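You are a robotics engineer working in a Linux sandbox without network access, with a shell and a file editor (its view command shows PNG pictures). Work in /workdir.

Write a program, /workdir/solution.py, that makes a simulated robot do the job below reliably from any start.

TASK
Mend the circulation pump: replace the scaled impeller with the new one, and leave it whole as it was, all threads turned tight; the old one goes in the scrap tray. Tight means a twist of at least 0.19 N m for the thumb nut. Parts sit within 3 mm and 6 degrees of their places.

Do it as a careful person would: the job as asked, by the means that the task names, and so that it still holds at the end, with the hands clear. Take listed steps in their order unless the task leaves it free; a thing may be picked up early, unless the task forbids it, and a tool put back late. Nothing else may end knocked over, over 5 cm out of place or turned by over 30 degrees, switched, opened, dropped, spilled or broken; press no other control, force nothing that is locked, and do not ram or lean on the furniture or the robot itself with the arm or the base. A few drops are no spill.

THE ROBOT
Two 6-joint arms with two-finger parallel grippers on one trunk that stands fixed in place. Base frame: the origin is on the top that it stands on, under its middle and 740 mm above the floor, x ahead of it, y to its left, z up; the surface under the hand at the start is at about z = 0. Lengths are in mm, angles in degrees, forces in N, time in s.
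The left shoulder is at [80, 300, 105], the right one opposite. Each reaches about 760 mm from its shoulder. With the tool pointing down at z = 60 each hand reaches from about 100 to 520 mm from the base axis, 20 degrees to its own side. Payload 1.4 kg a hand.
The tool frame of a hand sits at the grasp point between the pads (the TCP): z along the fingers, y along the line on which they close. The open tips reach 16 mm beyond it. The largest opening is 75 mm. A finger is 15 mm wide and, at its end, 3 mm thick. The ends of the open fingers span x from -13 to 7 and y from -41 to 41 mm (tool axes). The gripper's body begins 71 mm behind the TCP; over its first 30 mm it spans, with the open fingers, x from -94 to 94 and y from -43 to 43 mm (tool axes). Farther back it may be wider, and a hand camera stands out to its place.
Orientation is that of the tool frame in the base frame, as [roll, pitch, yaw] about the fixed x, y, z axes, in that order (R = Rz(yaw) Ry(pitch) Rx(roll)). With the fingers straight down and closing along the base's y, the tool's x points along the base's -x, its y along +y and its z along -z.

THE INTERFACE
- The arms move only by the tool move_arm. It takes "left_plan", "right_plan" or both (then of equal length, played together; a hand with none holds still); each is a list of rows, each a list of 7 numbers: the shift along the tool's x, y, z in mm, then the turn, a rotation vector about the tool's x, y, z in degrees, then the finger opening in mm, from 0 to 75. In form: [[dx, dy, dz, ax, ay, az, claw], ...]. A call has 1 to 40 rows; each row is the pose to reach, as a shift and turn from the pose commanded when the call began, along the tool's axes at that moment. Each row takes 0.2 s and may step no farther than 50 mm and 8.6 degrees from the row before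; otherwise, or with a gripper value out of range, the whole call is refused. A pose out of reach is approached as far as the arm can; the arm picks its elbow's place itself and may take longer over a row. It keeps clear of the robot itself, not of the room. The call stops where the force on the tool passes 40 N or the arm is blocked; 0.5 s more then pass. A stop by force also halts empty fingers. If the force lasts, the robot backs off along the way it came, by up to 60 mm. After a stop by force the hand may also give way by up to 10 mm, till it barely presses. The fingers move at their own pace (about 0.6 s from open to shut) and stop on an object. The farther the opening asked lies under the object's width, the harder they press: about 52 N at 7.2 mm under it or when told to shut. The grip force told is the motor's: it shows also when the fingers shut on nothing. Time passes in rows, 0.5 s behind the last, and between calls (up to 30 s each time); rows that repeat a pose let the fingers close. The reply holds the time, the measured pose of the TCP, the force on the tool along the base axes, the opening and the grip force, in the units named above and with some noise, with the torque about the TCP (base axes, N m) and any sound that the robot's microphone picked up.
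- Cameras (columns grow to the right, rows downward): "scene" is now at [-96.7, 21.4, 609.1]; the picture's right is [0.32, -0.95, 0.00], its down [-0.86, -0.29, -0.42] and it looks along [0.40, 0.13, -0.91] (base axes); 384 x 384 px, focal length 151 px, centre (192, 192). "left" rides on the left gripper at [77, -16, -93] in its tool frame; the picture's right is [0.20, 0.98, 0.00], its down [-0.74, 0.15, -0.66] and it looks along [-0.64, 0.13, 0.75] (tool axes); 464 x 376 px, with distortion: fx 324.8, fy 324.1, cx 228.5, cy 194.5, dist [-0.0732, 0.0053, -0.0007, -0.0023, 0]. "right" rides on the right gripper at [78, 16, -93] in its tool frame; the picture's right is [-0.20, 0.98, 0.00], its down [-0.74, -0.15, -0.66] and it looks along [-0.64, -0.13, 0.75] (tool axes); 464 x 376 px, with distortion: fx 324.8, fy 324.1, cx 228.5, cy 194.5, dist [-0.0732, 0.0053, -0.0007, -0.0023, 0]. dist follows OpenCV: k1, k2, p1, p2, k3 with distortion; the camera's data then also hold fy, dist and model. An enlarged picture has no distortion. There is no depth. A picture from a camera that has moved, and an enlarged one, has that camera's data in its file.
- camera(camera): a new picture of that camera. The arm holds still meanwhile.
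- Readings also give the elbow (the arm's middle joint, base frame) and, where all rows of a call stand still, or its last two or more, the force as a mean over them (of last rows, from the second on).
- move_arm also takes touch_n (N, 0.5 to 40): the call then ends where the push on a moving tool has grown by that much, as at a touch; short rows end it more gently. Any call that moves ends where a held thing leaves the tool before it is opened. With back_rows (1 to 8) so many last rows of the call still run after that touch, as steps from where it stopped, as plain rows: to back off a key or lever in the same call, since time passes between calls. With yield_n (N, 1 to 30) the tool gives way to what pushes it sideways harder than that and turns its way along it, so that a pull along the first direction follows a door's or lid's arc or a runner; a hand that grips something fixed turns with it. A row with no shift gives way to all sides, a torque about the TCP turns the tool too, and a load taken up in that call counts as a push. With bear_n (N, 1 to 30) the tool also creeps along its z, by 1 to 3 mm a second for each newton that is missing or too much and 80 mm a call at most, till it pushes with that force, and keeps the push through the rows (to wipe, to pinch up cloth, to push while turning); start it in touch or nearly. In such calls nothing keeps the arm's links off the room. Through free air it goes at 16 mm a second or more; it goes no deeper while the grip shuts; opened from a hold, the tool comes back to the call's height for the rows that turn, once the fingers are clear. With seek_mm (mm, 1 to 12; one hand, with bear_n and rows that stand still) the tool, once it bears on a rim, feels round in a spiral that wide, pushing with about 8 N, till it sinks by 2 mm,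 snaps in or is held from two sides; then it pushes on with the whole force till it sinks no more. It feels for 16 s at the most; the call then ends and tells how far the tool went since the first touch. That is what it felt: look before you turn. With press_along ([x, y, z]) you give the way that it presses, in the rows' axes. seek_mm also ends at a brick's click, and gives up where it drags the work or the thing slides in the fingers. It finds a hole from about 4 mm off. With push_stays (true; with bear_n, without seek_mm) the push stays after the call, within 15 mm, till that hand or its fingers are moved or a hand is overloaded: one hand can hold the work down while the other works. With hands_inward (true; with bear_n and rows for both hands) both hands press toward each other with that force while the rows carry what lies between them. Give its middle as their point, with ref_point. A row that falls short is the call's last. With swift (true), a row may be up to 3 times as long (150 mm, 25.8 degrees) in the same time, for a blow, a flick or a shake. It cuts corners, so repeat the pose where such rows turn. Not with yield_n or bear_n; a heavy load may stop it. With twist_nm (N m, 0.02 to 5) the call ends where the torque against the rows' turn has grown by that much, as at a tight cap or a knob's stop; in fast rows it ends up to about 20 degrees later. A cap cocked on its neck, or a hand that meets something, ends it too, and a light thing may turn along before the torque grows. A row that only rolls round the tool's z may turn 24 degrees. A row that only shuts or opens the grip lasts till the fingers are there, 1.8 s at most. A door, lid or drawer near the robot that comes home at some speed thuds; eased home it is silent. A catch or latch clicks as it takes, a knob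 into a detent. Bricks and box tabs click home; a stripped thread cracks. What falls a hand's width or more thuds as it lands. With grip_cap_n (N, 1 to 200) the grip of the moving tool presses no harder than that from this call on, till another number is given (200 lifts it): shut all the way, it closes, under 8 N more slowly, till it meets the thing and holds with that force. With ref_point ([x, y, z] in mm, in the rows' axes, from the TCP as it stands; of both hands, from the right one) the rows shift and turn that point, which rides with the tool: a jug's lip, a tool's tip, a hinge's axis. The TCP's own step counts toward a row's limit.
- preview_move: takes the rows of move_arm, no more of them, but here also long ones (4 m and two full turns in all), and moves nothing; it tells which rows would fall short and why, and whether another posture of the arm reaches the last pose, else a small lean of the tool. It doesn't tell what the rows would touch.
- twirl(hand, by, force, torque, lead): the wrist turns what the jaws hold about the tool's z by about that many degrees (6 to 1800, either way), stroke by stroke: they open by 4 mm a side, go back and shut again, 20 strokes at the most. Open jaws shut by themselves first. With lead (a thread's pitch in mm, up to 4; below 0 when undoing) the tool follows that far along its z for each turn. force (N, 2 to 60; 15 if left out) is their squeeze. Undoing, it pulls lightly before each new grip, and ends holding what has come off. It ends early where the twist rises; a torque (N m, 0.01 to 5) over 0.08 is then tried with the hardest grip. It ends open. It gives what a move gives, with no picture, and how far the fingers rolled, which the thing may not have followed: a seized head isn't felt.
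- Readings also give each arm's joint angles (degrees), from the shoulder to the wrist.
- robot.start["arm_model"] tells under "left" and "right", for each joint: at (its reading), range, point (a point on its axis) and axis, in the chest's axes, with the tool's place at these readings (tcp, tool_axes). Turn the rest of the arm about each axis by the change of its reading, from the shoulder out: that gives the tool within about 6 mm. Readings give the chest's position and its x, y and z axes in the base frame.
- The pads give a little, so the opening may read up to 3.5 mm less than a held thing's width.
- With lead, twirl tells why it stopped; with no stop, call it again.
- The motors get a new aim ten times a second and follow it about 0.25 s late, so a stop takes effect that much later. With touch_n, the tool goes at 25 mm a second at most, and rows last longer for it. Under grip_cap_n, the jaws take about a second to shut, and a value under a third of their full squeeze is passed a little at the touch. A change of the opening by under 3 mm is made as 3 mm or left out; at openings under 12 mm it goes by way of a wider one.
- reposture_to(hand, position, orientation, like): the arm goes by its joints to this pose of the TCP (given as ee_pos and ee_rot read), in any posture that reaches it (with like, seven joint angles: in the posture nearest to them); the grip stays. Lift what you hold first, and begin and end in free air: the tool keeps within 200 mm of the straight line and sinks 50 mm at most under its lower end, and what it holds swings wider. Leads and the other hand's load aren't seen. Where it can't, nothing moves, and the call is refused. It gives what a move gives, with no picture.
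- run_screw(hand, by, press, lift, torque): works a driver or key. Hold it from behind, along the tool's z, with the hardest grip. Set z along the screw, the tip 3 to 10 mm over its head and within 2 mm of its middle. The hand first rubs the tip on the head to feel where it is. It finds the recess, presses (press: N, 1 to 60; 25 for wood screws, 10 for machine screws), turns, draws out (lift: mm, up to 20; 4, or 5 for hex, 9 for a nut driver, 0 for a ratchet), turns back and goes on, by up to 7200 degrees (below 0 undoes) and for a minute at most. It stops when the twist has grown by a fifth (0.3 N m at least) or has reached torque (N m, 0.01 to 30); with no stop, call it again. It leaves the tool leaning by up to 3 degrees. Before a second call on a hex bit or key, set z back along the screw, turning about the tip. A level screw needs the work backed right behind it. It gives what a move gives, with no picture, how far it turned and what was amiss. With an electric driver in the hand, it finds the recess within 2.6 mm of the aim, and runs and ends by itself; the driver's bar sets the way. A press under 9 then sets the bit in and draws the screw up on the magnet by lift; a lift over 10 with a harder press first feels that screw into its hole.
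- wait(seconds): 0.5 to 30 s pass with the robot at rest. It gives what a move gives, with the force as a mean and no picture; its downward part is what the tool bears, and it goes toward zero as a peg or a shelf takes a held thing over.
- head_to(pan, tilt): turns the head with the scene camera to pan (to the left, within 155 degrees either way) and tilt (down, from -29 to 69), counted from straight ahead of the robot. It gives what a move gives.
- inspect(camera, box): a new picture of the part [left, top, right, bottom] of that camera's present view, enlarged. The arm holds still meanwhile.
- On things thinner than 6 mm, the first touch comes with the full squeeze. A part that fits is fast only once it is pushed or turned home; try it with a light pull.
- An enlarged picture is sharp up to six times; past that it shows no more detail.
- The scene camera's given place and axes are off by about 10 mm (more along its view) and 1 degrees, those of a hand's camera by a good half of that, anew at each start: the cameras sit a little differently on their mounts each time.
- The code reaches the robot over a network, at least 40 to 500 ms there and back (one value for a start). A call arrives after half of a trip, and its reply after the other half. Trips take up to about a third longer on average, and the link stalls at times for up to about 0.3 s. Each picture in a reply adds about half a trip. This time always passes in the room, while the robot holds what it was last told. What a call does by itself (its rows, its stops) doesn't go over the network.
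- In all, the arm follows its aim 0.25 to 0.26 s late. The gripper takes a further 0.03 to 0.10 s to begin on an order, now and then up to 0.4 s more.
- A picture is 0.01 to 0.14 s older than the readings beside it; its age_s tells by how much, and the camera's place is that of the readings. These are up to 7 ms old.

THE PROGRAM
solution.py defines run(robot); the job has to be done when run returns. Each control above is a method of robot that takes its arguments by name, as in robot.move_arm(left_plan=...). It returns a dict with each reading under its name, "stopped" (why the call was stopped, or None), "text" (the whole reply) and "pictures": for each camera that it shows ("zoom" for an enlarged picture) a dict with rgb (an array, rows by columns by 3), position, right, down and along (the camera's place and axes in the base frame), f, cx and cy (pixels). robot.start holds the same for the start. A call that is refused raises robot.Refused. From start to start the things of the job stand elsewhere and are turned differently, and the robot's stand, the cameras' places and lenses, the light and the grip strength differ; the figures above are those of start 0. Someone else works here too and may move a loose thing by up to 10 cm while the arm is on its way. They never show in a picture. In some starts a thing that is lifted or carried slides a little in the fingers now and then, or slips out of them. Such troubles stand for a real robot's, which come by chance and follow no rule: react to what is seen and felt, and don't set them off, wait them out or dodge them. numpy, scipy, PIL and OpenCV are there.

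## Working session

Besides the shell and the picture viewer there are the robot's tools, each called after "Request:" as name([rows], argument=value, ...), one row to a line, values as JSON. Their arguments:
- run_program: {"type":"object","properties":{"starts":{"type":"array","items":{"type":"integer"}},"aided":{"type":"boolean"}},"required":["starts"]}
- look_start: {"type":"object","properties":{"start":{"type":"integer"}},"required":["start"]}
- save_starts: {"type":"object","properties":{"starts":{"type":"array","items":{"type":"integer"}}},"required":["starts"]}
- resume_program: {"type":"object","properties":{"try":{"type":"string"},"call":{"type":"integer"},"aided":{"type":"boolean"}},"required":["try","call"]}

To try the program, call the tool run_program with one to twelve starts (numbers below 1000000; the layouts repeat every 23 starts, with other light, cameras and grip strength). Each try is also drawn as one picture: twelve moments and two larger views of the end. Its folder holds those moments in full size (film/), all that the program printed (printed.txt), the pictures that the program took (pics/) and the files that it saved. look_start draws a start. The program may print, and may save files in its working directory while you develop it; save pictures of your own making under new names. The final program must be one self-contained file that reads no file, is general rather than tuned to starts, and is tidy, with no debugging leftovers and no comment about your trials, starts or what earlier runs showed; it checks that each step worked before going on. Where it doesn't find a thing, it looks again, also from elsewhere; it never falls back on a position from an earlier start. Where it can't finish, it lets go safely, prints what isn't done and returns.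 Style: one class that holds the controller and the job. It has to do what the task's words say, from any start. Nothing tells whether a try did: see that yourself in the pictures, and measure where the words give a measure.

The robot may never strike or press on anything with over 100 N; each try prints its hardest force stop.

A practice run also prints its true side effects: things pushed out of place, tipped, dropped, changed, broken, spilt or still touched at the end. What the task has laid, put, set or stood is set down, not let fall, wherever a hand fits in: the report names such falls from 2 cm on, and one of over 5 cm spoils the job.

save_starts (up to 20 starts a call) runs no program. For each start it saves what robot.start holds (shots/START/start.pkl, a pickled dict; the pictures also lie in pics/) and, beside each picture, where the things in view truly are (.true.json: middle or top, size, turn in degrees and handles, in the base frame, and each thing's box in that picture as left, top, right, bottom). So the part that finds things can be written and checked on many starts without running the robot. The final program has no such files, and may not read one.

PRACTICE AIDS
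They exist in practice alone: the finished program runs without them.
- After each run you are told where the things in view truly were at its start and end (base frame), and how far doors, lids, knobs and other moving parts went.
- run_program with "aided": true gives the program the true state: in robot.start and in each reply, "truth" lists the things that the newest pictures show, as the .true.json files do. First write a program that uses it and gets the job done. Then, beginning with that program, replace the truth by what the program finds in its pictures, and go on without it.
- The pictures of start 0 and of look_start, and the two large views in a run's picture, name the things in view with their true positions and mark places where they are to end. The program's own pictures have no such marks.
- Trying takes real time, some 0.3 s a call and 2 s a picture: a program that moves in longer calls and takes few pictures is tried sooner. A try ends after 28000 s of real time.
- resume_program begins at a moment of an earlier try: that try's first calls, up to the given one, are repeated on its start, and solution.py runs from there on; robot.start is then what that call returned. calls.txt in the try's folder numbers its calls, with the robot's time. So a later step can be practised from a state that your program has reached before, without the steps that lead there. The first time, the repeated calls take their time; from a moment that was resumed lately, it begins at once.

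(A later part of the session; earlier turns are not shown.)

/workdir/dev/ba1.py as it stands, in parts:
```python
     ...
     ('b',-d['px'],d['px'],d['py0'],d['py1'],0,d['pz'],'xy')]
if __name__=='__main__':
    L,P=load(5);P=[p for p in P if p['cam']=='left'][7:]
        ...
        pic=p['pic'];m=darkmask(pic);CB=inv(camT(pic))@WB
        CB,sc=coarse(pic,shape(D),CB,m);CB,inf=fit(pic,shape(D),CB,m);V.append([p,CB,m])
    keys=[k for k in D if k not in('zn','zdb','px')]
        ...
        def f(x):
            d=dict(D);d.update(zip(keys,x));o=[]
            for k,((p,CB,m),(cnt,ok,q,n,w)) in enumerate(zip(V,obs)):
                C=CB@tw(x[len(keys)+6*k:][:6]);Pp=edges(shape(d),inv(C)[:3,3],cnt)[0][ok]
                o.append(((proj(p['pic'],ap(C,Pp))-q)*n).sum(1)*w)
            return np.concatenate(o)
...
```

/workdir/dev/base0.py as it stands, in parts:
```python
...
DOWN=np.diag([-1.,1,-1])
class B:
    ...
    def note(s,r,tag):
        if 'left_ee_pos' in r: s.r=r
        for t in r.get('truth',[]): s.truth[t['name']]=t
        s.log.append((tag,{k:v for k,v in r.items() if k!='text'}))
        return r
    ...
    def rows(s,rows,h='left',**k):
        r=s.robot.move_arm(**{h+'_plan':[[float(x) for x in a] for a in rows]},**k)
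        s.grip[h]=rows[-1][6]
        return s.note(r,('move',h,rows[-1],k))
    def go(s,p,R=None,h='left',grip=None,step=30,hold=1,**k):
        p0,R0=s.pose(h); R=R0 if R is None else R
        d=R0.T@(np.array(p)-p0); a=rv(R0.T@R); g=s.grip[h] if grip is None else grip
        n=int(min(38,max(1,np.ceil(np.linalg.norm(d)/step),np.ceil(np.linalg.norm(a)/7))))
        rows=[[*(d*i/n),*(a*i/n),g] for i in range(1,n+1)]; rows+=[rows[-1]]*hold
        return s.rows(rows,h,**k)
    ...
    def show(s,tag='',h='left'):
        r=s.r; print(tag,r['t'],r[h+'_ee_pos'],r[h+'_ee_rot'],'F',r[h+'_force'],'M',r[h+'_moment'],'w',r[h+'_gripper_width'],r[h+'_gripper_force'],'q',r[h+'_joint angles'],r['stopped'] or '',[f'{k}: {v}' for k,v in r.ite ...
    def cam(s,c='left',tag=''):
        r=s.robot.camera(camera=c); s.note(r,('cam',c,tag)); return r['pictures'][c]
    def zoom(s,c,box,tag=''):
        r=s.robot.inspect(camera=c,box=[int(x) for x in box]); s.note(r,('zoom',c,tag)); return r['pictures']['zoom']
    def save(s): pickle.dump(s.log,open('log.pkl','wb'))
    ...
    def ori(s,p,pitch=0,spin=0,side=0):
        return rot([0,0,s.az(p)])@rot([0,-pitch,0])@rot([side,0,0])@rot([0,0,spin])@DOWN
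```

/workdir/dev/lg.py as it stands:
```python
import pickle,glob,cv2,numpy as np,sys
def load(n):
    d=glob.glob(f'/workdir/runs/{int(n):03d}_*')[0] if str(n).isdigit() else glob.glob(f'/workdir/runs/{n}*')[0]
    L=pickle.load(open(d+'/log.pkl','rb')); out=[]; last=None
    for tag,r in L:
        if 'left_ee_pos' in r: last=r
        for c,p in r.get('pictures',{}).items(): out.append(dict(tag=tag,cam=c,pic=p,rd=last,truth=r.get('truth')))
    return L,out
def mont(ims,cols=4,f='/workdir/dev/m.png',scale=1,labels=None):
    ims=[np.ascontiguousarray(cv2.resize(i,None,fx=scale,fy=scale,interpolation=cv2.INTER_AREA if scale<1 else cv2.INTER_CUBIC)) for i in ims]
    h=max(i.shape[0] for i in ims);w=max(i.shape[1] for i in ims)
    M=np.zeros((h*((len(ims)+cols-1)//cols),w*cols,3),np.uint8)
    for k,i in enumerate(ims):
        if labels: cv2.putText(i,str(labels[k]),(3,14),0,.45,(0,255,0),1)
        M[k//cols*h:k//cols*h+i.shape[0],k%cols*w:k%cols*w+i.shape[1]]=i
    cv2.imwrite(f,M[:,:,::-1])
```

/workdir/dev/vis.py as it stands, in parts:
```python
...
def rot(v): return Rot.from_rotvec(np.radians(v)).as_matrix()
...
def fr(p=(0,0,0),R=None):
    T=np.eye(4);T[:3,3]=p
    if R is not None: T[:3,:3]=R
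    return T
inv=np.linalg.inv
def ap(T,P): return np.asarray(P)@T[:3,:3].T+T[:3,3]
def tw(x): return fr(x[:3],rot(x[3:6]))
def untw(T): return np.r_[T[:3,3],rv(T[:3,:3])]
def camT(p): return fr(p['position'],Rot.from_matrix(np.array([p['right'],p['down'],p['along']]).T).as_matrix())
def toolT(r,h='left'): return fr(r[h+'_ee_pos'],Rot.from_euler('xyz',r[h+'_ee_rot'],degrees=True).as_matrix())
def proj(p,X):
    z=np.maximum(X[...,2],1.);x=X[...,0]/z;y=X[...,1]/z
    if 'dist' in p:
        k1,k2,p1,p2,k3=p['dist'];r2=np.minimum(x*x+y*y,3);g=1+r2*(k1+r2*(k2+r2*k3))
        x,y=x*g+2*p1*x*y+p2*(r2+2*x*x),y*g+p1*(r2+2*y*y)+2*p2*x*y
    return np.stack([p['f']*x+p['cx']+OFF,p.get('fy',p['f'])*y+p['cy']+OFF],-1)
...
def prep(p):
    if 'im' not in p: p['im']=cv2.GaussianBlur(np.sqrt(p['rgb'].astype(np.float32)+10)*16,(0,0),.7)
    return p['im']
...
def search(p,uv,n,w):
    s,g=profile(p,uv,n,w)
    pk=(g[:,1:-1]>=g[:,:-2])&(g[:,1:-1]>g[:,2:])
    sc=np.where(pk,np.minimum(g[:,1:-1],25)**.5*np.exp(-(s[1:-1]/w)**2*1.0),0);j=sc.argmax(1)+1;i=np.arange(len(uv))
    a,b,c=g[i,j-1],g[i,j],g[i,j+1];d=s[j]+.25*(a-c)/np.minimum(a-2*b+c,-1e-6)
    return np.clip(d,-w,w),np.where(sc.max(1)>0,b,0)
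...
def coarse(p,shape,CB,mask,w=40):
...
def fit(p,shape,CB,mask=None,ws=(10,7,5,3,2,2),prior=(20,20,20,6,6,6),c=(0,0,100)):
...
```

View /workdir/dev/m.png

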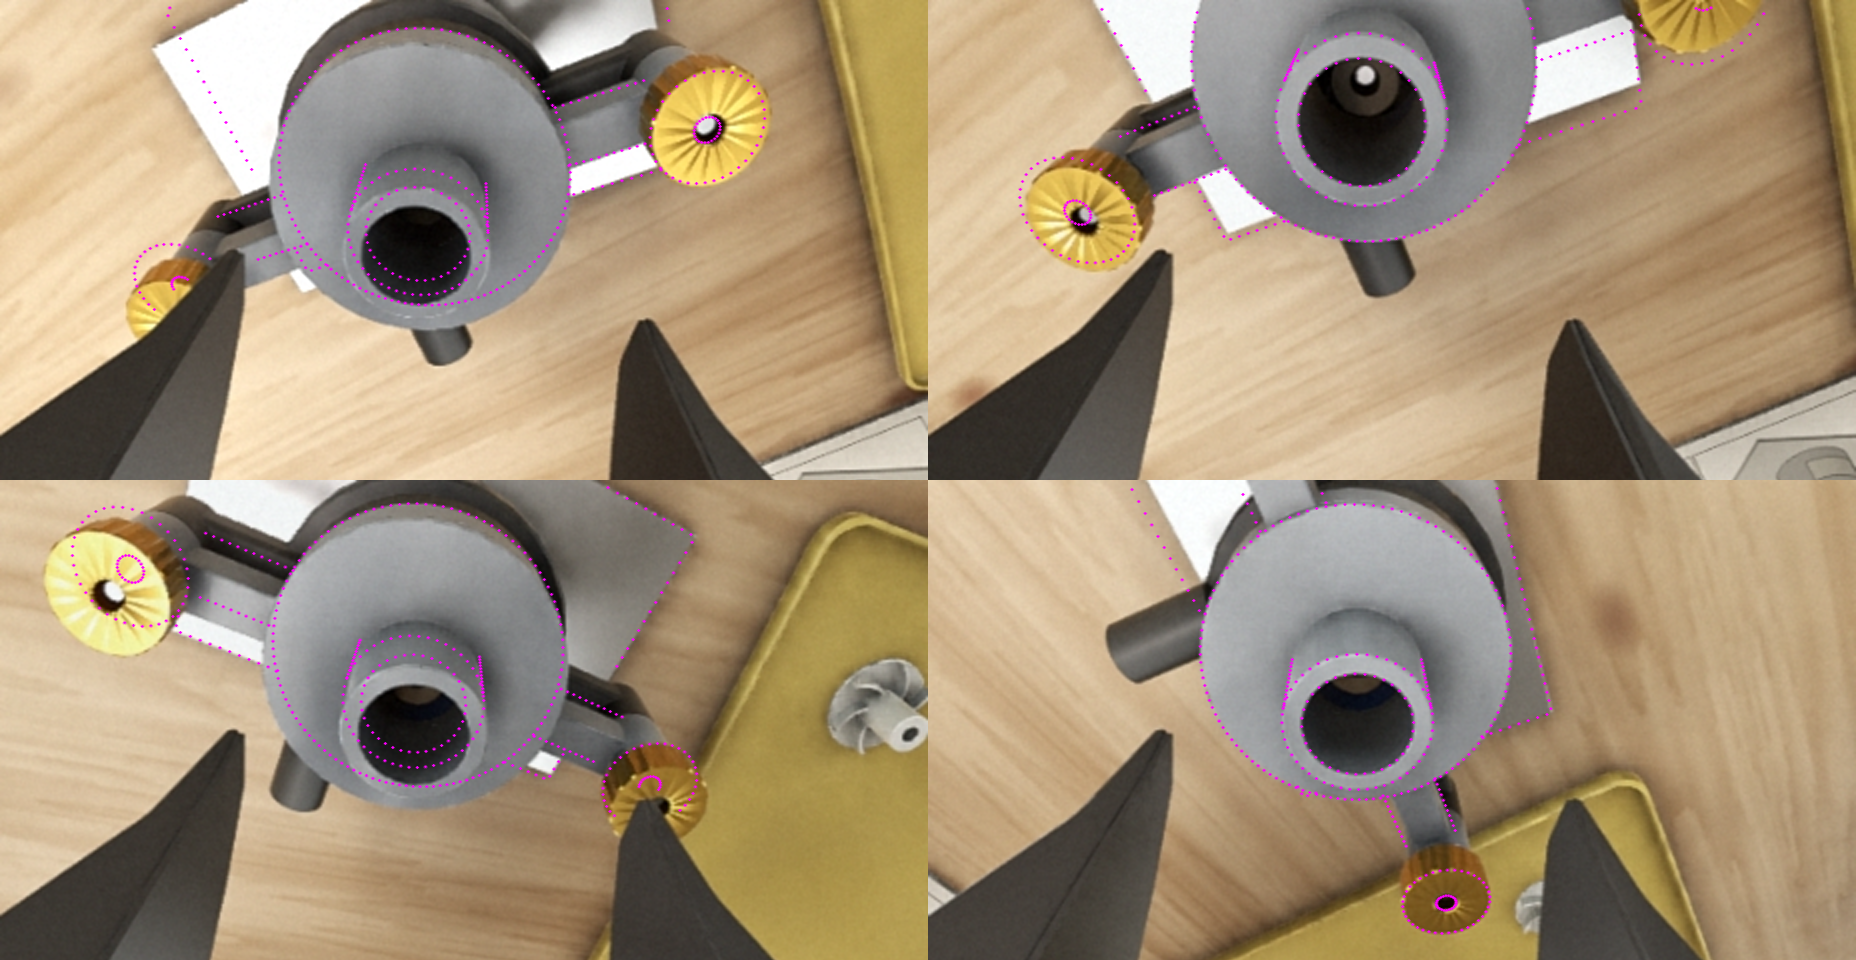

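```bash
cd /workdir/dev; cat >> vis.py <<'E'
def locate(p,shape,CB,mask=None,w=50,c=(0,0,100),depths=(-10,-5,0,5,10),yaws=(-3,0,3),keep=4,prior=(20,20,20,6,6,6)):
    H=[]
    for dz in depths:
        for a in yaws:
            c0=ap(CB,c);C=fr(c0/np.linalg.norm(c0)*dz)@CB@fr(R=rot([0,0,a]))
            H.append(coarse(p,shape,C,mask,w))
    H.sort(key=lambda h:-h[1])
    F=[fit(p,shape,h[0],mask,ws=(6,4,3,2,2),c=c,prior=prior) for h in H[:keep]]
    return max(F,key=lambda f:f[1]['good'])
E
sed -i 's/^D=.*/D=dict(rn=12.8,rh=3,zn=117,so=16,si=12,zs=129,rd=38,zd=101,aw=8,za=97,px=85,py0=-55,py1=55,pz=4,zdb=88)/; s/CB,sc=coarse(pic,shape(D),CB,m);CB,inf=fit(pic,shape(D),CB,m)/CB,inf=locate(pic,shape(D),CB,m)/; s/not in(.zn.,.zdb.,.px.)/not in("zn","zdb")/; s/,107,/,104,/g' ba1.py; time python3 ba1.py
```

```text
{'rn': 12.67, 'rh': 3.09, 'zn': 117.0, 'so': 16.01, 'si': 11.84, 'zs': 128.85, 'rd': 37.8, 'zd': 100.96, 'aw': 8.11, 'za': 92.17, 'px': 83.89, 'py0': -54.03, 'py1': 54.49, 'pz': 7.22, 'zdb': 88.0} 0.24741632537860098
{'rn': 12.62, 'rh': 3.07, 'zn': 117.0, 'so': 16.02, 'si': 11.84, 'zs': 128.81, 'rd': 37.79, 'zd': 100.91, 'aw': 8.26, 'za': 91.9, 'px': 83.87, 'py0': -54.08, 'py1': 54.41, 'pz': 7.27, 'zdb': 88.0} 0.21192937385596686
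{'rn': 12.6, 'rh': 3.05, 'zn': 117.0, 'so': 16.05, 'si': 11.83, 'zs': 128.78, 'rd': 37.8, 'zd': 100.84, 'aw': 8.3, 'za': 91.84, 'px': 83.93, 'py0': -54.1, 'py1': 54.43, 'pz': 7.09, 'zdb': 88.0} 0.18137763187197778
[41. 13. 80. 86. 90. -0.] err(tool) [-6.99 10.53  5.93 -0.1   1.88  2.51] world [12.2  3.3 -5.9] [ 1.32  1.35 -2.51] 0.9 [0.05 0.05 0.04]
[41. 20. 72. 88. 90.  0.] err(tool) [-7.41 11.33  5.55 -0.14  1.95  2.46] world [13.   3.8 -5.5] [ 1.39  1.38 -2.46] 0.83 [0.05 0.04 0.04]
[41. 23. 67. 85. 90.  0.] err(tool) [-6.23 11.28  6.4  -0.26  2.23  2.42] world [12.5  4.2 -5.8] [ 1.8   1.38 -2.4 ] 0.83 [0.07 0.08 0.07]
[41.  1. 86. 78. 90.  0.] err(tool) [-4.84 10.11  7.22 -0.12  2.04  2.74] world [11.6  3.4 -5.7] [ 1.96  1.01 -2.61] 0.78 [0.07 0.07 0.06]
[41. -2. 81. 80. 90.  0.] err(tool) [-4.43  9.77  7.2  -0.23  2.19  2.61] world [11.4  3.1 -5.3] [ 2.27  0.93 -2.38] 0.77 [0.11 0.11 0.1 ]
[35. 11. 84. 86. 90. 39.] err(tool) [-10.02   9.57   5.4   -1.24   1.6    2.46] world [ 9.3 10.3 -5.4] [ 1.11  1.69 -2.46] 0.88 [0.05 0.05 0.04]
[32.  4. 91. 85. 90. 81.] err(tool) [-11.48   7.31   6.41  -1.96   0.77   2.65] world [ 1.9 13.5 -6.4] [ 0.69  1.99 -2.66] 0.83 [0.05 0.07 0.08]
[41. 13. 80. 86. 90. -0.] err(tool) [-6.59 11.39  5.72 -0.13  1.9   2.3 ] world [12.4  4.3 -5.7] [ 1.34  1.36 -2.3 ] 0.88 [0.05 0.05 0.04]
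[ 46.  10.  84.  85.  90. -40.] err(tool) [-3.24  8.66  6.61  0.99  1.34  2.45] world [ 8.9 -2.6 -6.6] [ 1.29  1.07 -2.44] 0.81 [0.04 0.08 0.06]
[ 50.   4.  91.  85.  90. -81.] err(tool) [-1.73  4.    7.75  1.53  0.22  2.4 ] world [ 1.9 -3.9 -7.8] [ 1.16  1.02 -2.39] 0.8 [0.05 0.07 0.06]
[41. 13. 81. 86. 90.  0.] err(tool) [-6.85 10.19  5.9  -0.13  1.95  2.59] world [11.8  3.3 -6. ] [ 1.34  1.41 -2.6 ] 0.9 [0.05 0.04 0.04]
real	0m17.405s
user	0m20.130s
sys	0m0.492s
```

```bash
cd /workdir
cat > dev/e2.py <<'E'
def run(robot):
    b=B(robot)
    b.go([330,330,150],DOWN)
    for g in (75,50,26,0):
        b.rows([[0,0,0,0,0,0,g]]*5); b.show('g'); b.cam('left',g)
        if g in(75,):
            b.zoom('left',[60,100,176,194],g); b.zoom('left',[270,135,386,229],g)
        if g==0: b.zoom('left',[170,120,286,214],g)
    b.go([330,300,280],b.ori([330,300],45),grip=30); b.show()
    P=np.array([330,20,300.]); sp=robot.start['pictures']['scene']; y=sp['position']-P; y/=np.linalg.norm(y)
    z=np.array([0.3,-1,0.]); z-=y*(z@y); z/=np.linalg.norm(z)
    for R in (np.c_[np.cross(y,z),y,z],np.c_[y,np.cross(z,y),z],np.c_[np.cross(-y,z),-y,z]):
        try:
            r=robot.reposture_to(hand='left',position=P.tolist(),orientation=Rot.from_matrix(R).as_euler('xyz',degrees=True).tolist()); b.note(r,'rep'); b.show()
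        except robot.Refused as e: print(e); continue
        d=P-40*z-sp['position']; u=sp['cx']+sp['f']*(d@sp['right'])/(d@sp['along']); v=sp['cy']+sp['f']*(d@sp['down'])/(d@sp['along'])
        b.zoom('scene',[u-32,v-32,u+32,v+32])
    b.save()
E
cat dev/base0.py dev/e2.py > solution.py
```

```text
(no output)
```

Request:
run_program(starts=[9], aided=true)

```text
start 9: the program ran to its end; ended at 19 s after 17 calls; force stops 0; side effects: none; picture: runs/006_start9/film.png
truly, at the start (base frame, mm): pump motor middle [280.0, 113.0, 57.0], turned -101.0 degrees; new impeller middle [280.0, 316.0, 18.0], turned -91.0 degrees; pump cover middle [276.0, 114.0, 105.0], turned -101.0 degrees; thumb nut middle [288.0, 181.0, 109.0], turned -101.0 degrees; thumb nut middle [263.0, 47.0, 109.0], turned -101.0 degrees; scrap top [399.0, -205.0, 4.0], turned -95.0 degrees; parts tray middle [371.0, 374.0, 6.0], turned -91.0 degrees; scrap tray middle [399.0, -205.0, 13.0], turned -95.0 degrees; leaflet middle [635.0, 50.0, 133.0], turned -90.0 degrees
truly, at the end (base frame, mm): pump motor middle [280.0, 113.0, 57.0], turned -101.0 degrees; new impeller middle [280.0, 316.0, 18.0], turned -91.0 degrees; pump cover middle [276.0, 114.0, 105.0], turned -101.0 degrees; thumb nut middle [288.0, 181.0, 109.0], turned -101.0 degrees; thumb nut middle [263.0, 47.0, 109.0], turned -101.0 degrees; scrap top [399.0, -205.0, 4.0], turned -95.0 degrees; scrap tray middle [399.0, -205.0, 13.0], turned -95.0 degrees; leaflet middle [635.0, 50.0, 133.0], turned -90.0 degrees
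g 3.4 [330.7, 329.3, 148.9] [-179.9, 0.1, 180.0] F [1.3, 0.2, 0.1] M [-0.05, -0.04, 0.03] w 75.0 0.1 q [-5.4, 9.7, 0.0, 88.5, 81.6, 89.9, -5.4]  
g 7.2 [330.3, 330.3, 149.2] [-179.9, 0.2, 180.0] F [0.9, 0.0, 0.7] M [0.01, 0.01, 0.01] w 50.0 0.0 q [-5.5, 9.6, 0.0, 88.6, 81.6, 89.9, -5.5]  
g 9.9 [329.2, 330.1, 148.6] [-179.9, 0.0, 180.0] F [0.2, 0.6, 0.0] M [0.01, 0.02, 0.0] w 26.0 0.3 q [-5.5, 9.5, 0.0, 88.9, 81.6, 89.9, -5.5]  
g 12.5 [329.1, 330.2, 148.7] [-179.9, 0.0, 180.0] F [0.1, 0.6, 0.0] M [0.0, -0.03, 0.0] w 0.0 39.0 q [-5.5, 9.5, 0.0, 88.9, 81.6, 89.9, -5.5]  
 16.1 [331.9, 300.9, 279.8] [-180.0, 44.4, 179.9] F [0.4, -0.2, 0.8] M [-0.01, 0.01, -0.06] w 30.0 0.1 q [-0.3, -22.1, 0.0, 94.1, 63.6, 89.7, -0.3]  
it found no way there; nothing moved
it found no way there; nothing moved
 18.5 [330.6, 20.6, 304.1] [-76.5, 52.2, -162.3] F [0.3, 0.2, 2.1] M [0.01, 0.08, 0.06] w 30.0 0.2 q [21.3, -7.7, 0.0, 128.3, -47.6, 29.3, 51.9]
```

```bash
cd /workdir/dev; python3 -c "
from lg import *
from vis import *
L,P=load(6)
Z=[p for p in P if p['cam']=='zoom']
ims=[]
for p in Z:
    im=p['pic']['rgb']; s=1.6 if p['tag'][1]=='scene' else 1.3
    im=cv2.resize((255*(im/255.)**.6).astype(np.uint8),None,fx=s,fy=s,interpolation=cv2.INTER_CUBIC)
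    C=inv(camT(p['pic']))@toolT(p['rd'])
    for X,c in(([0,0,0],(255,0,0)),([10,0,0],(0,255,0)),([0,0,16],(0,0,255))):
        u=proj(p['pic'],ap(C,X))*s; cv2.circle(im,tuple(u.astype(int)),2,c,-1)
    ims.append(im)
mont(ims,3)
"
```

```text
(no output)
```

View /workdir/dev/m.png

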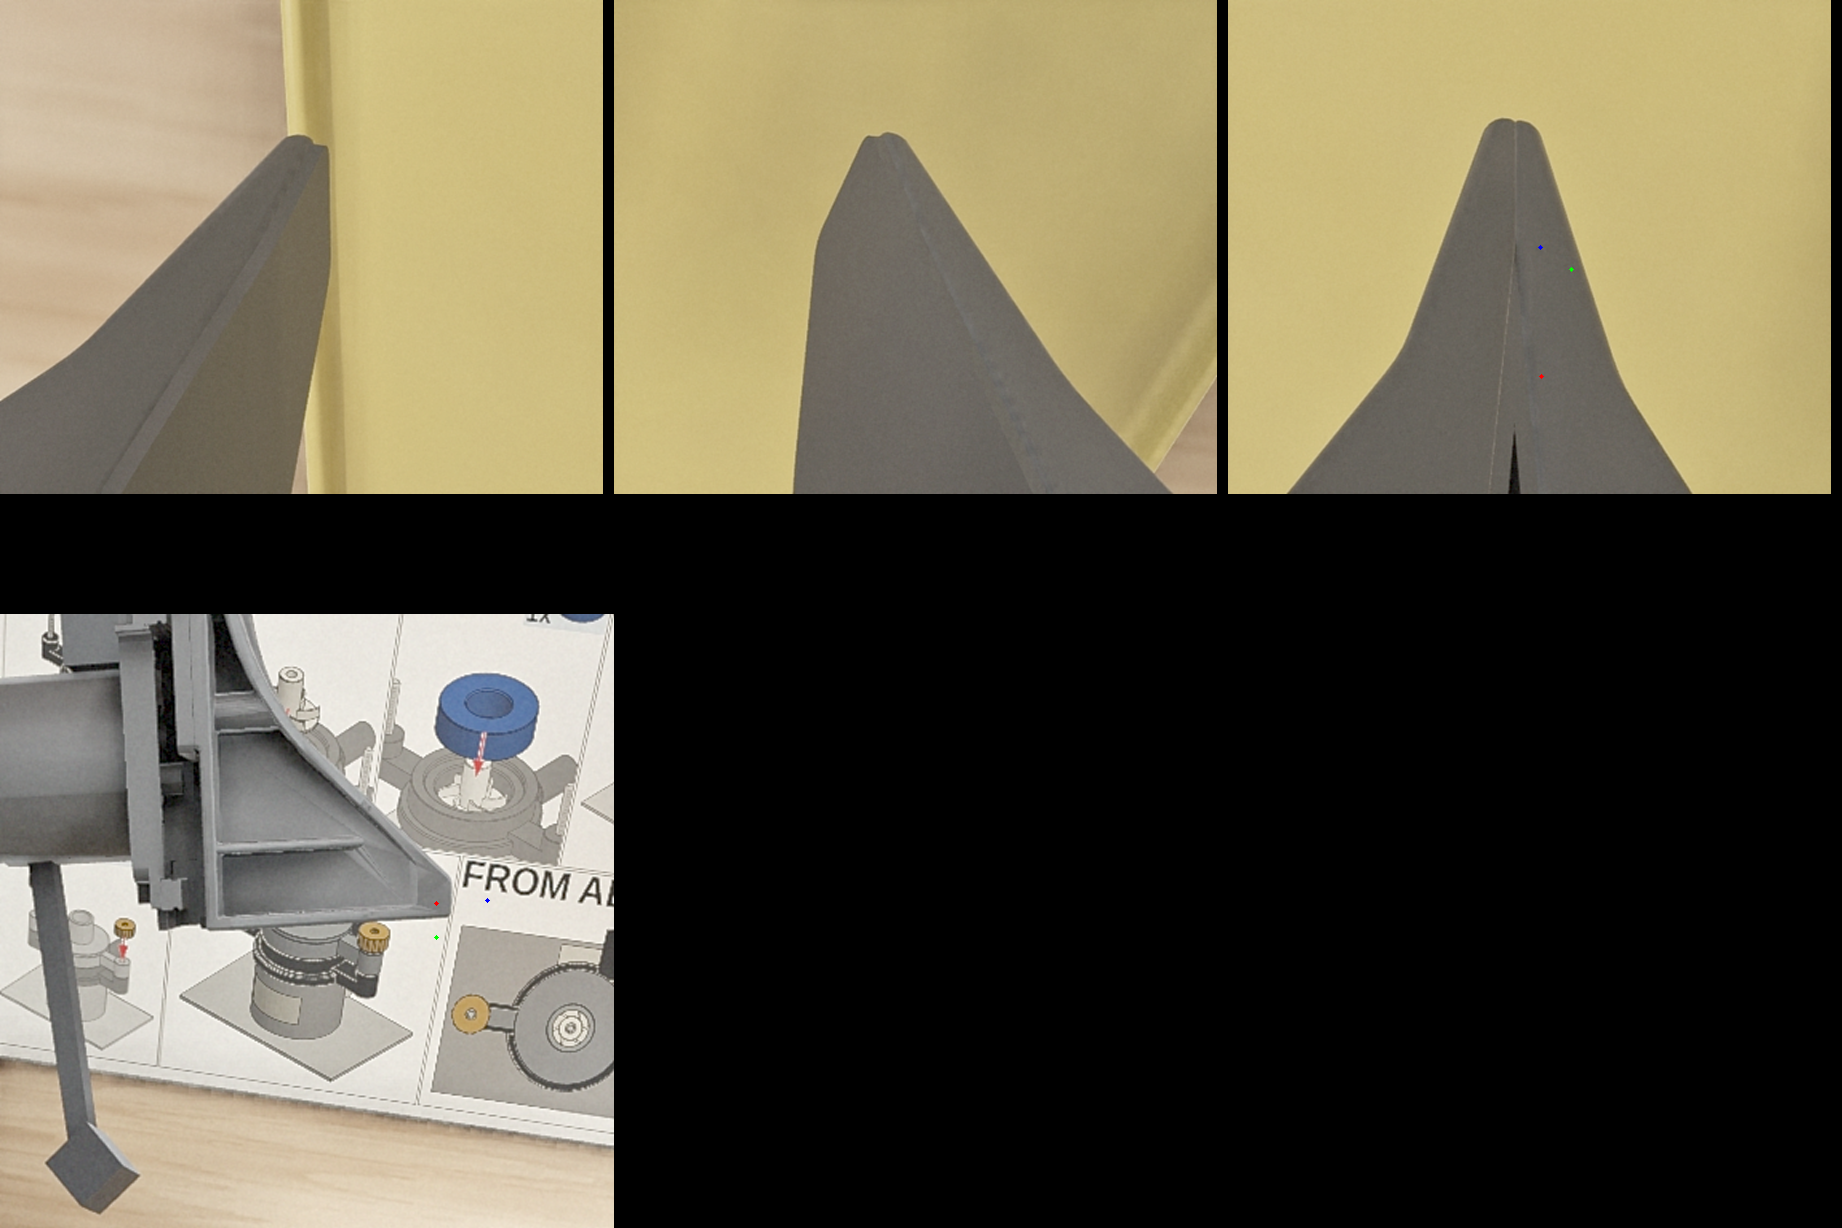

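```bash
cd /workdir/dev; python3 -c "
from lg import *
from vis import *
ims=[]
for s in range(40):
    d=pickle.load(open(f'../shots/{s}/start.pkl','rb'));p=d['pictures']['left']
    if s<6: print(untw(inv(toolT(d))@camT(p)).round(2),p['f'],p['fy'],p['cx'],p['cy'],p['dist'],d['pictures']['scene']['f'])
    if s<20: ims.append(p['rgb'])
mont(ims,5,scale=.7)
"
```

```text
[ 76.55 -17.13 -93.41 -34.32 -27.91  74.74] 324.8 324.1 228.5 194.5 [-0.0732  0.0053 -0.0007 -0.0023  0.    ] 151.2
[ 77.65 -16.76 -93.83 -34.33 -27.94  74.61] 324.8 324.1 228.5 194.5 [-0.0732  0.0053 -0.0007 -0.0023  0.    ] 148.2
[ 77.71 -17.29 -93.33 -34.38 -28.02  74.78] 324.8 324.1 228.5 194.5 [-0.0732  0.0053 -0.0007 -0.0023  0.    ] 146.9
[ 77.3  -14.76 -93.49 -34.31 -27.94  74.74] 324.8 324.1 228.5 194.5 [-0.0732  0.0053 -0.0007 -0.0023  0.    ] 176.6
[ 78.65 -16.13 -93.39 -34.31 -27.97  74.68] 324.8 324.1 228.5 194.5 [-0.0732  0.0053 -0.0007 -0.0023  0.    ] 150.3
[ 76.57 -17.16 -93.39 -34.34 -27.85  74.82] 324.8 324.1 228.5 194.5 [-0.0732  0.0053 -0.0007 -0.0023  0.    ] 191.2
```

View /workdir/dev/m.png

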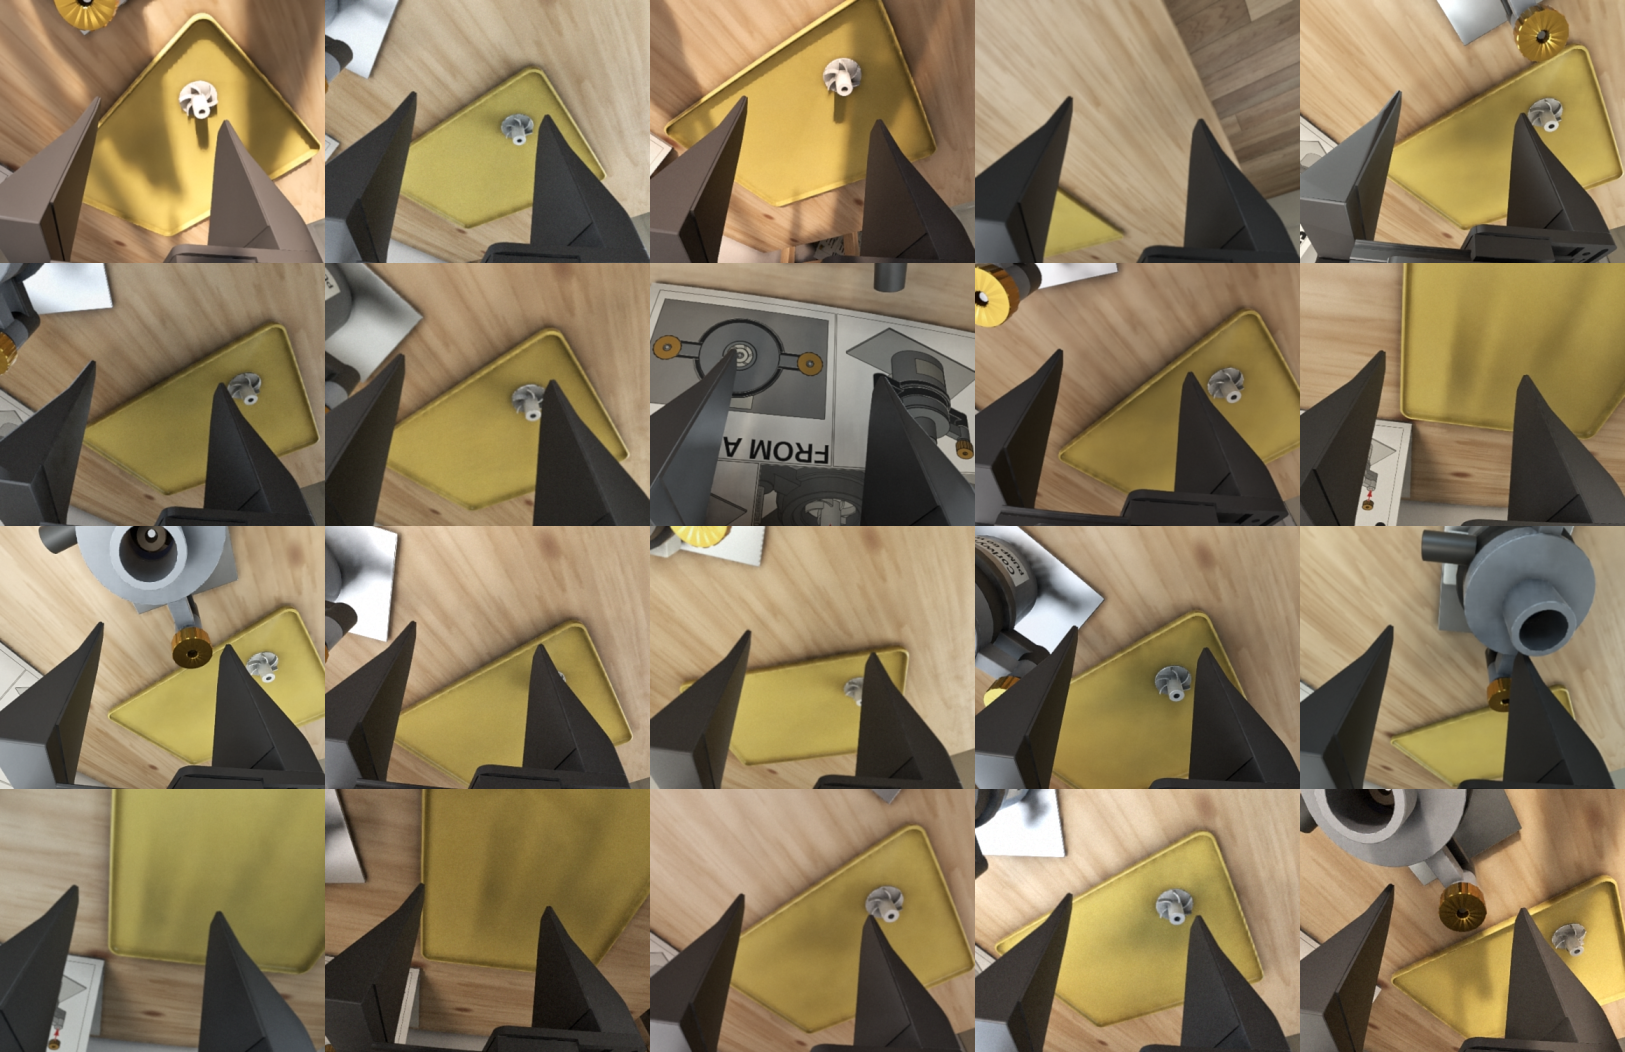

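```bash
cd /workdir/dev; cat > fing.py <<'E'
from vis import *
from lg import *
from scipy.ndimage import distance_transform_edt as edt
# chain: V3 V2 V1 | W1 W2 W3
V=np.array([[-40,0,-20],[-6,0,16],[5,0,16],[5,2.5,16],[7,7,-2],[7,20,-30.]])
SEG=[(0,1,20,1),(1,2,8,1),(2,3,2,2),(3,4,14,0),(4,5,20,0)]
def pts(V,g,camy=-16):
    P=[];T=[]
    for s in(-1,1):
        for a,b,n,kind in SEG:
            if kind==1 and (g<20 or (s==-1 and g<45)): continue
            u=np.linspace(.1,.9,n) if kind!=2 else np.array([.35,.6])
            Q=V[a]+u[:,None]*(V[b]-V[a])+[0,g/2,0];P.append(Q*[1,s,1]);T.append(np.tile((V[b]-V[a])/np.linalg.norm(V[b]-V[a])*[1,s,1],(n,1)))
    return np.vstack(P),np.vstack(T)
def meas(p,CT,V,g,w):
    P,T=pts(V,g);uv=proj(p,ap(CT,P));t=proj(p,ap(CT,P+.2*T))-uv;t/=np.linalg.norm(t,axis=1)[:,None];n=np.c_[t[:,1],-t[:,0]]
    d,s=search(p,uv,n,w);ok=(uv[:,0]>3)&(uv[:,0]<460)&(uv[:,1]<340)
    return uv+n*d[:,None],n,np.clip((s-2)/8,0,1)*ok
def fcoarse(p,CT,V,g,w=30):
    im=cv2.GaussianBlur(prep(p),(0,0),1.5);gx=cv2.Sobel(im,-1,1,0)/8;gy=cv2.Sobel(im,-1,0,1)/8
    a=(gx*gx).sum(2);b=(gx*gy).sum(2);c=(gy*gy).sum(2);e=a+c+25;A=np.pad((a-c)/e,w+1);Bq=np.pad(2*b/e,w+1);best=(-1,0)
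    for dz in(-12,-8,-4,0,4,8,12):
        C=fr([0,0,dz])@CT;P,T=pts(V,g);uv=proj(p,ap(C,P));t=proj(p,ap(C,P+.2*T))-uv;t/=np.linalg.norm(t,axis=1)[:,None];n=np.c_[t[:,1],-t[:,0]]
        S=0;ok=(uv[:,0]>3)&(uv[:,0]<460)&(uv[:,1]<340)
        for (u,v),(nx,ny) in zip(np.round(uv[ok]).astype(int)+1,n[ok]): S=S+A[v:v+2*w+1,u:u+2*w+1]*(nx*nx-ny*ny)+Bq[v:v+2*w+1,u:u+2*w+1]*2*nx*ny
        j,i=np.unravel_index(S.argmax(),S.shape)
        if S.max()>best[0]: best=(S.max(),fr(np.array([i-w,j-w,0])*120/p['f'])@C)
    return best[1]
if __name__=='__main__':
    L,P=load(5);P=[p for p in P if p['cam']=='left'][1:6]
    L,P2=load(6);P+=[p for p in P2 if p['cam']=='left'][1:]
    CT0=inv(camT(P[0]['pic']))@toolT(P[0]['rd']);gs=[p['tag'][2] for p in P]
    sd=[]
    for p in P:
        m=p['pic']['rgb'][:,:,0]<100;sd.append(edt(~m)-edt(m))
    def f(x):
        Vv=V+x[6:].reshape(6,3);o=[x[:3]/5,x[3:6]/.6,(x[6:].reshape(6,3)/[[8,2,8],[3,.1,.3],[3,.1,.3],[3,1,.3],[3,3,5],[3,5,3]]).ravel()]
        for p,g,s in zip(P,gs,sd):
            uv=proj(p['pic'],ap(tw(x[:6])@CT0,pts(Vv,g)[0]));o.append(map_coordinates(s,uv.T[::-1],order=1,mode='nearest'))
        return np.concatenate(o)
    x=np.zeros(24)
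    for fs in(10,3,1): x=least_squares(f,x,loss='soft_l1',f_scale=fs,diff_step=None,max_nfev=60).x
    V=V+x[6:].reshape(6,3);print(x[:6].round(2),V.round(2))
    G=[dict(C0=CT0,x=x[:6],im=[(p['pic'],g) for p,g in zip(P,gs)])]
    for s in range(40):
        d=pickle.load(open(f'../shots/{s}/start.pkl','rb'));p=d['pictures']['left'];C0=inv(camT(p))@toolT(d)
        if s!=9: G.append(dict(C0=C0,x=untw(fcoarse(p,C0,V,75)@inv(C0)),im=[(p,75)]))
    V0=V.copy()
    from scipy.sparse import lil_matrix
    for w in(6,4,2.5,2):
        ob=[[meas(p,tw(g_['x'])@g_['C0'],V,g,w) for p,g in g_['im']] for g_ in G]
        def f(x):
            Vv=x[:18].reshape(6,3);o=[((Vv-V0)/[[5,5,5],[5,.1,5],[5,.1,5],[5,5,5],[5,5,5],[5,5,5]]).ravel()*.3]
            for k,g_ in enumerate(G):
                y=x[18+6*k:][:6];o.append(y/[4,4,6,.5,.5,.5]*.25)
                for (p,g),(q,n,wt) in zip(g_['im'],ob[k]): o.append(((proj(p,ap(tw(y)@g_['C0'],pts(Vv,g)[0]))-q)*n).sum(1)*wt)
            return o
        x=np.r_[V.ravel(),np.concatenate([g_['x'] for g_ in G])];o=f(x);N=sum(map(len,o));own=np.full(N,-1);i=18;j=1
        for k,g_ in enumerate(G):
            n=sum(len(a) for a in o[j:j+1+len(g_['im'])]);own[i:i+n]=k;i+=n;j+=1+len(g_['im'])
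        F=lambda x:np.concatenate(f(x));rob=np.concatenate([np.full(len(a),len(a)>18) for a in o])
        for it in range(3):
            r=F(x);J=np.zeros((N,len(x)))
            for c in range(18): e=np.zeros(len(x));e[c]=1e-3;J[:,c]=(F(x+e)-r)/1e-3
            for c in range(6):
                e=np.zeros(len(x));e[18+c::6]=1e-3;dd=(F(x+e)-r)/1e-3;J[np.arange(18,N),18+6*own[18:]+c]=dd[18:]
            W=np.where(rob,1/(1+(r/(w*.2))**2)**1.5,1);x=x-np.linalg.solve(J.T@(J*W[:,None]),J.T@(W*r))
        V=x[:18].reshape(6,3)
        for k,g_ in enumerate(G): g_['x']=x[18+6*k:][:6]
        print(np.median(abs(r[rob])))
    X=np.array([g_['x'] for g_ in G]);print(V.round(2));print(X[:6].round(2));print('mean',X.mean(0).round(2),'sd',X.std(0).round(2))
    print([round(float(np.mean(abs(r[own==k])<.5)),2) for k in range(len(G))])
    np.save('V.npy',V);ims=[]
    for g_,k in((G[0],0),(G[0],2),(G[0],4),(G[1],0)):
        p,g=g_['im'][k];im=cv2.resize(p['rgb'],None,fx=2,fy=2)
        for u in proj(p,ap(tw(g_['x'])@g_['C0'],pts(V,g)[0])): cv2.circle(im,tuple(((u+.5)*32-8).astype(int)),18,(255,0,255),-1,cv2.LINE_AA,4)
        ims.append(im[200:620])
    mont(ims,2,scale=.8)
E
time python3 fing.py
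```

```text
[ -4.35  -3.75 -10.47  -0.08   0.48  -0.47] [[-35.98   0.95 -19.52]
 [ -6.9    0.19  15.83]
 [  4.6    0.25  16.03]
 [  6.63   2.24  16.12]
 [  7.29   6.04 -10.48]
 [  7.66  12.56 -27.85]]
0.13105623280085077
0.09526221702409243
0.06942665459574973
0.06714233844559117
[[-34.23   1.37 -16.74]
 [ -7.65  -0.11  14.39]
 [  4.56   0.27  15.82]
 [  5.59   2.68  15.64]
 [  5.73   7.48 -11.98]
 [  5.88  13.78 -27.43]]
[[ -2.93  -4.76 -10.13  -0.23  -0.07  -0.47]
 [  1.1    0.83   4.73   0.49  -0.18   0.39]
 [ -1.4   -3.42  -1.2   -0.22  -0.42  -0.42]
 [  0.51   0.64  -2.34   0.52   0.03   0.06]
 [  0.88  -1.26   1.92  -0.42   0.51  -0.25]
 [  2.15  -5.99   8.63   0.12  -0.35   0.02]]
mean [-0.2   0.04  0.05 -0.02  0.12  0.  ] sd [4.03 3.38 7.15 0.37 0.31 0.3 ]
[0.95, 0.92, 0.95, 0.96, 0.93, 0.96, 0.82, 0.92, 0.81, 0.96, 0.97, 0.96, 0.93, 0.87, 0.89, 0.92, 0.92, 0.96, 0.96, 0.95, 0.96, 0.95, 0.96, 0.94, 0.92, 0.91, 0.95, 0.96, 0.97, 0.94, 0.85, 0.95, 0.93, 0.94, 0.95, 0.92, 0.95, 0.93, 0.93, 0.92]
real	0m10.394s
user	0m16.061s
sys	0m0.406s
```

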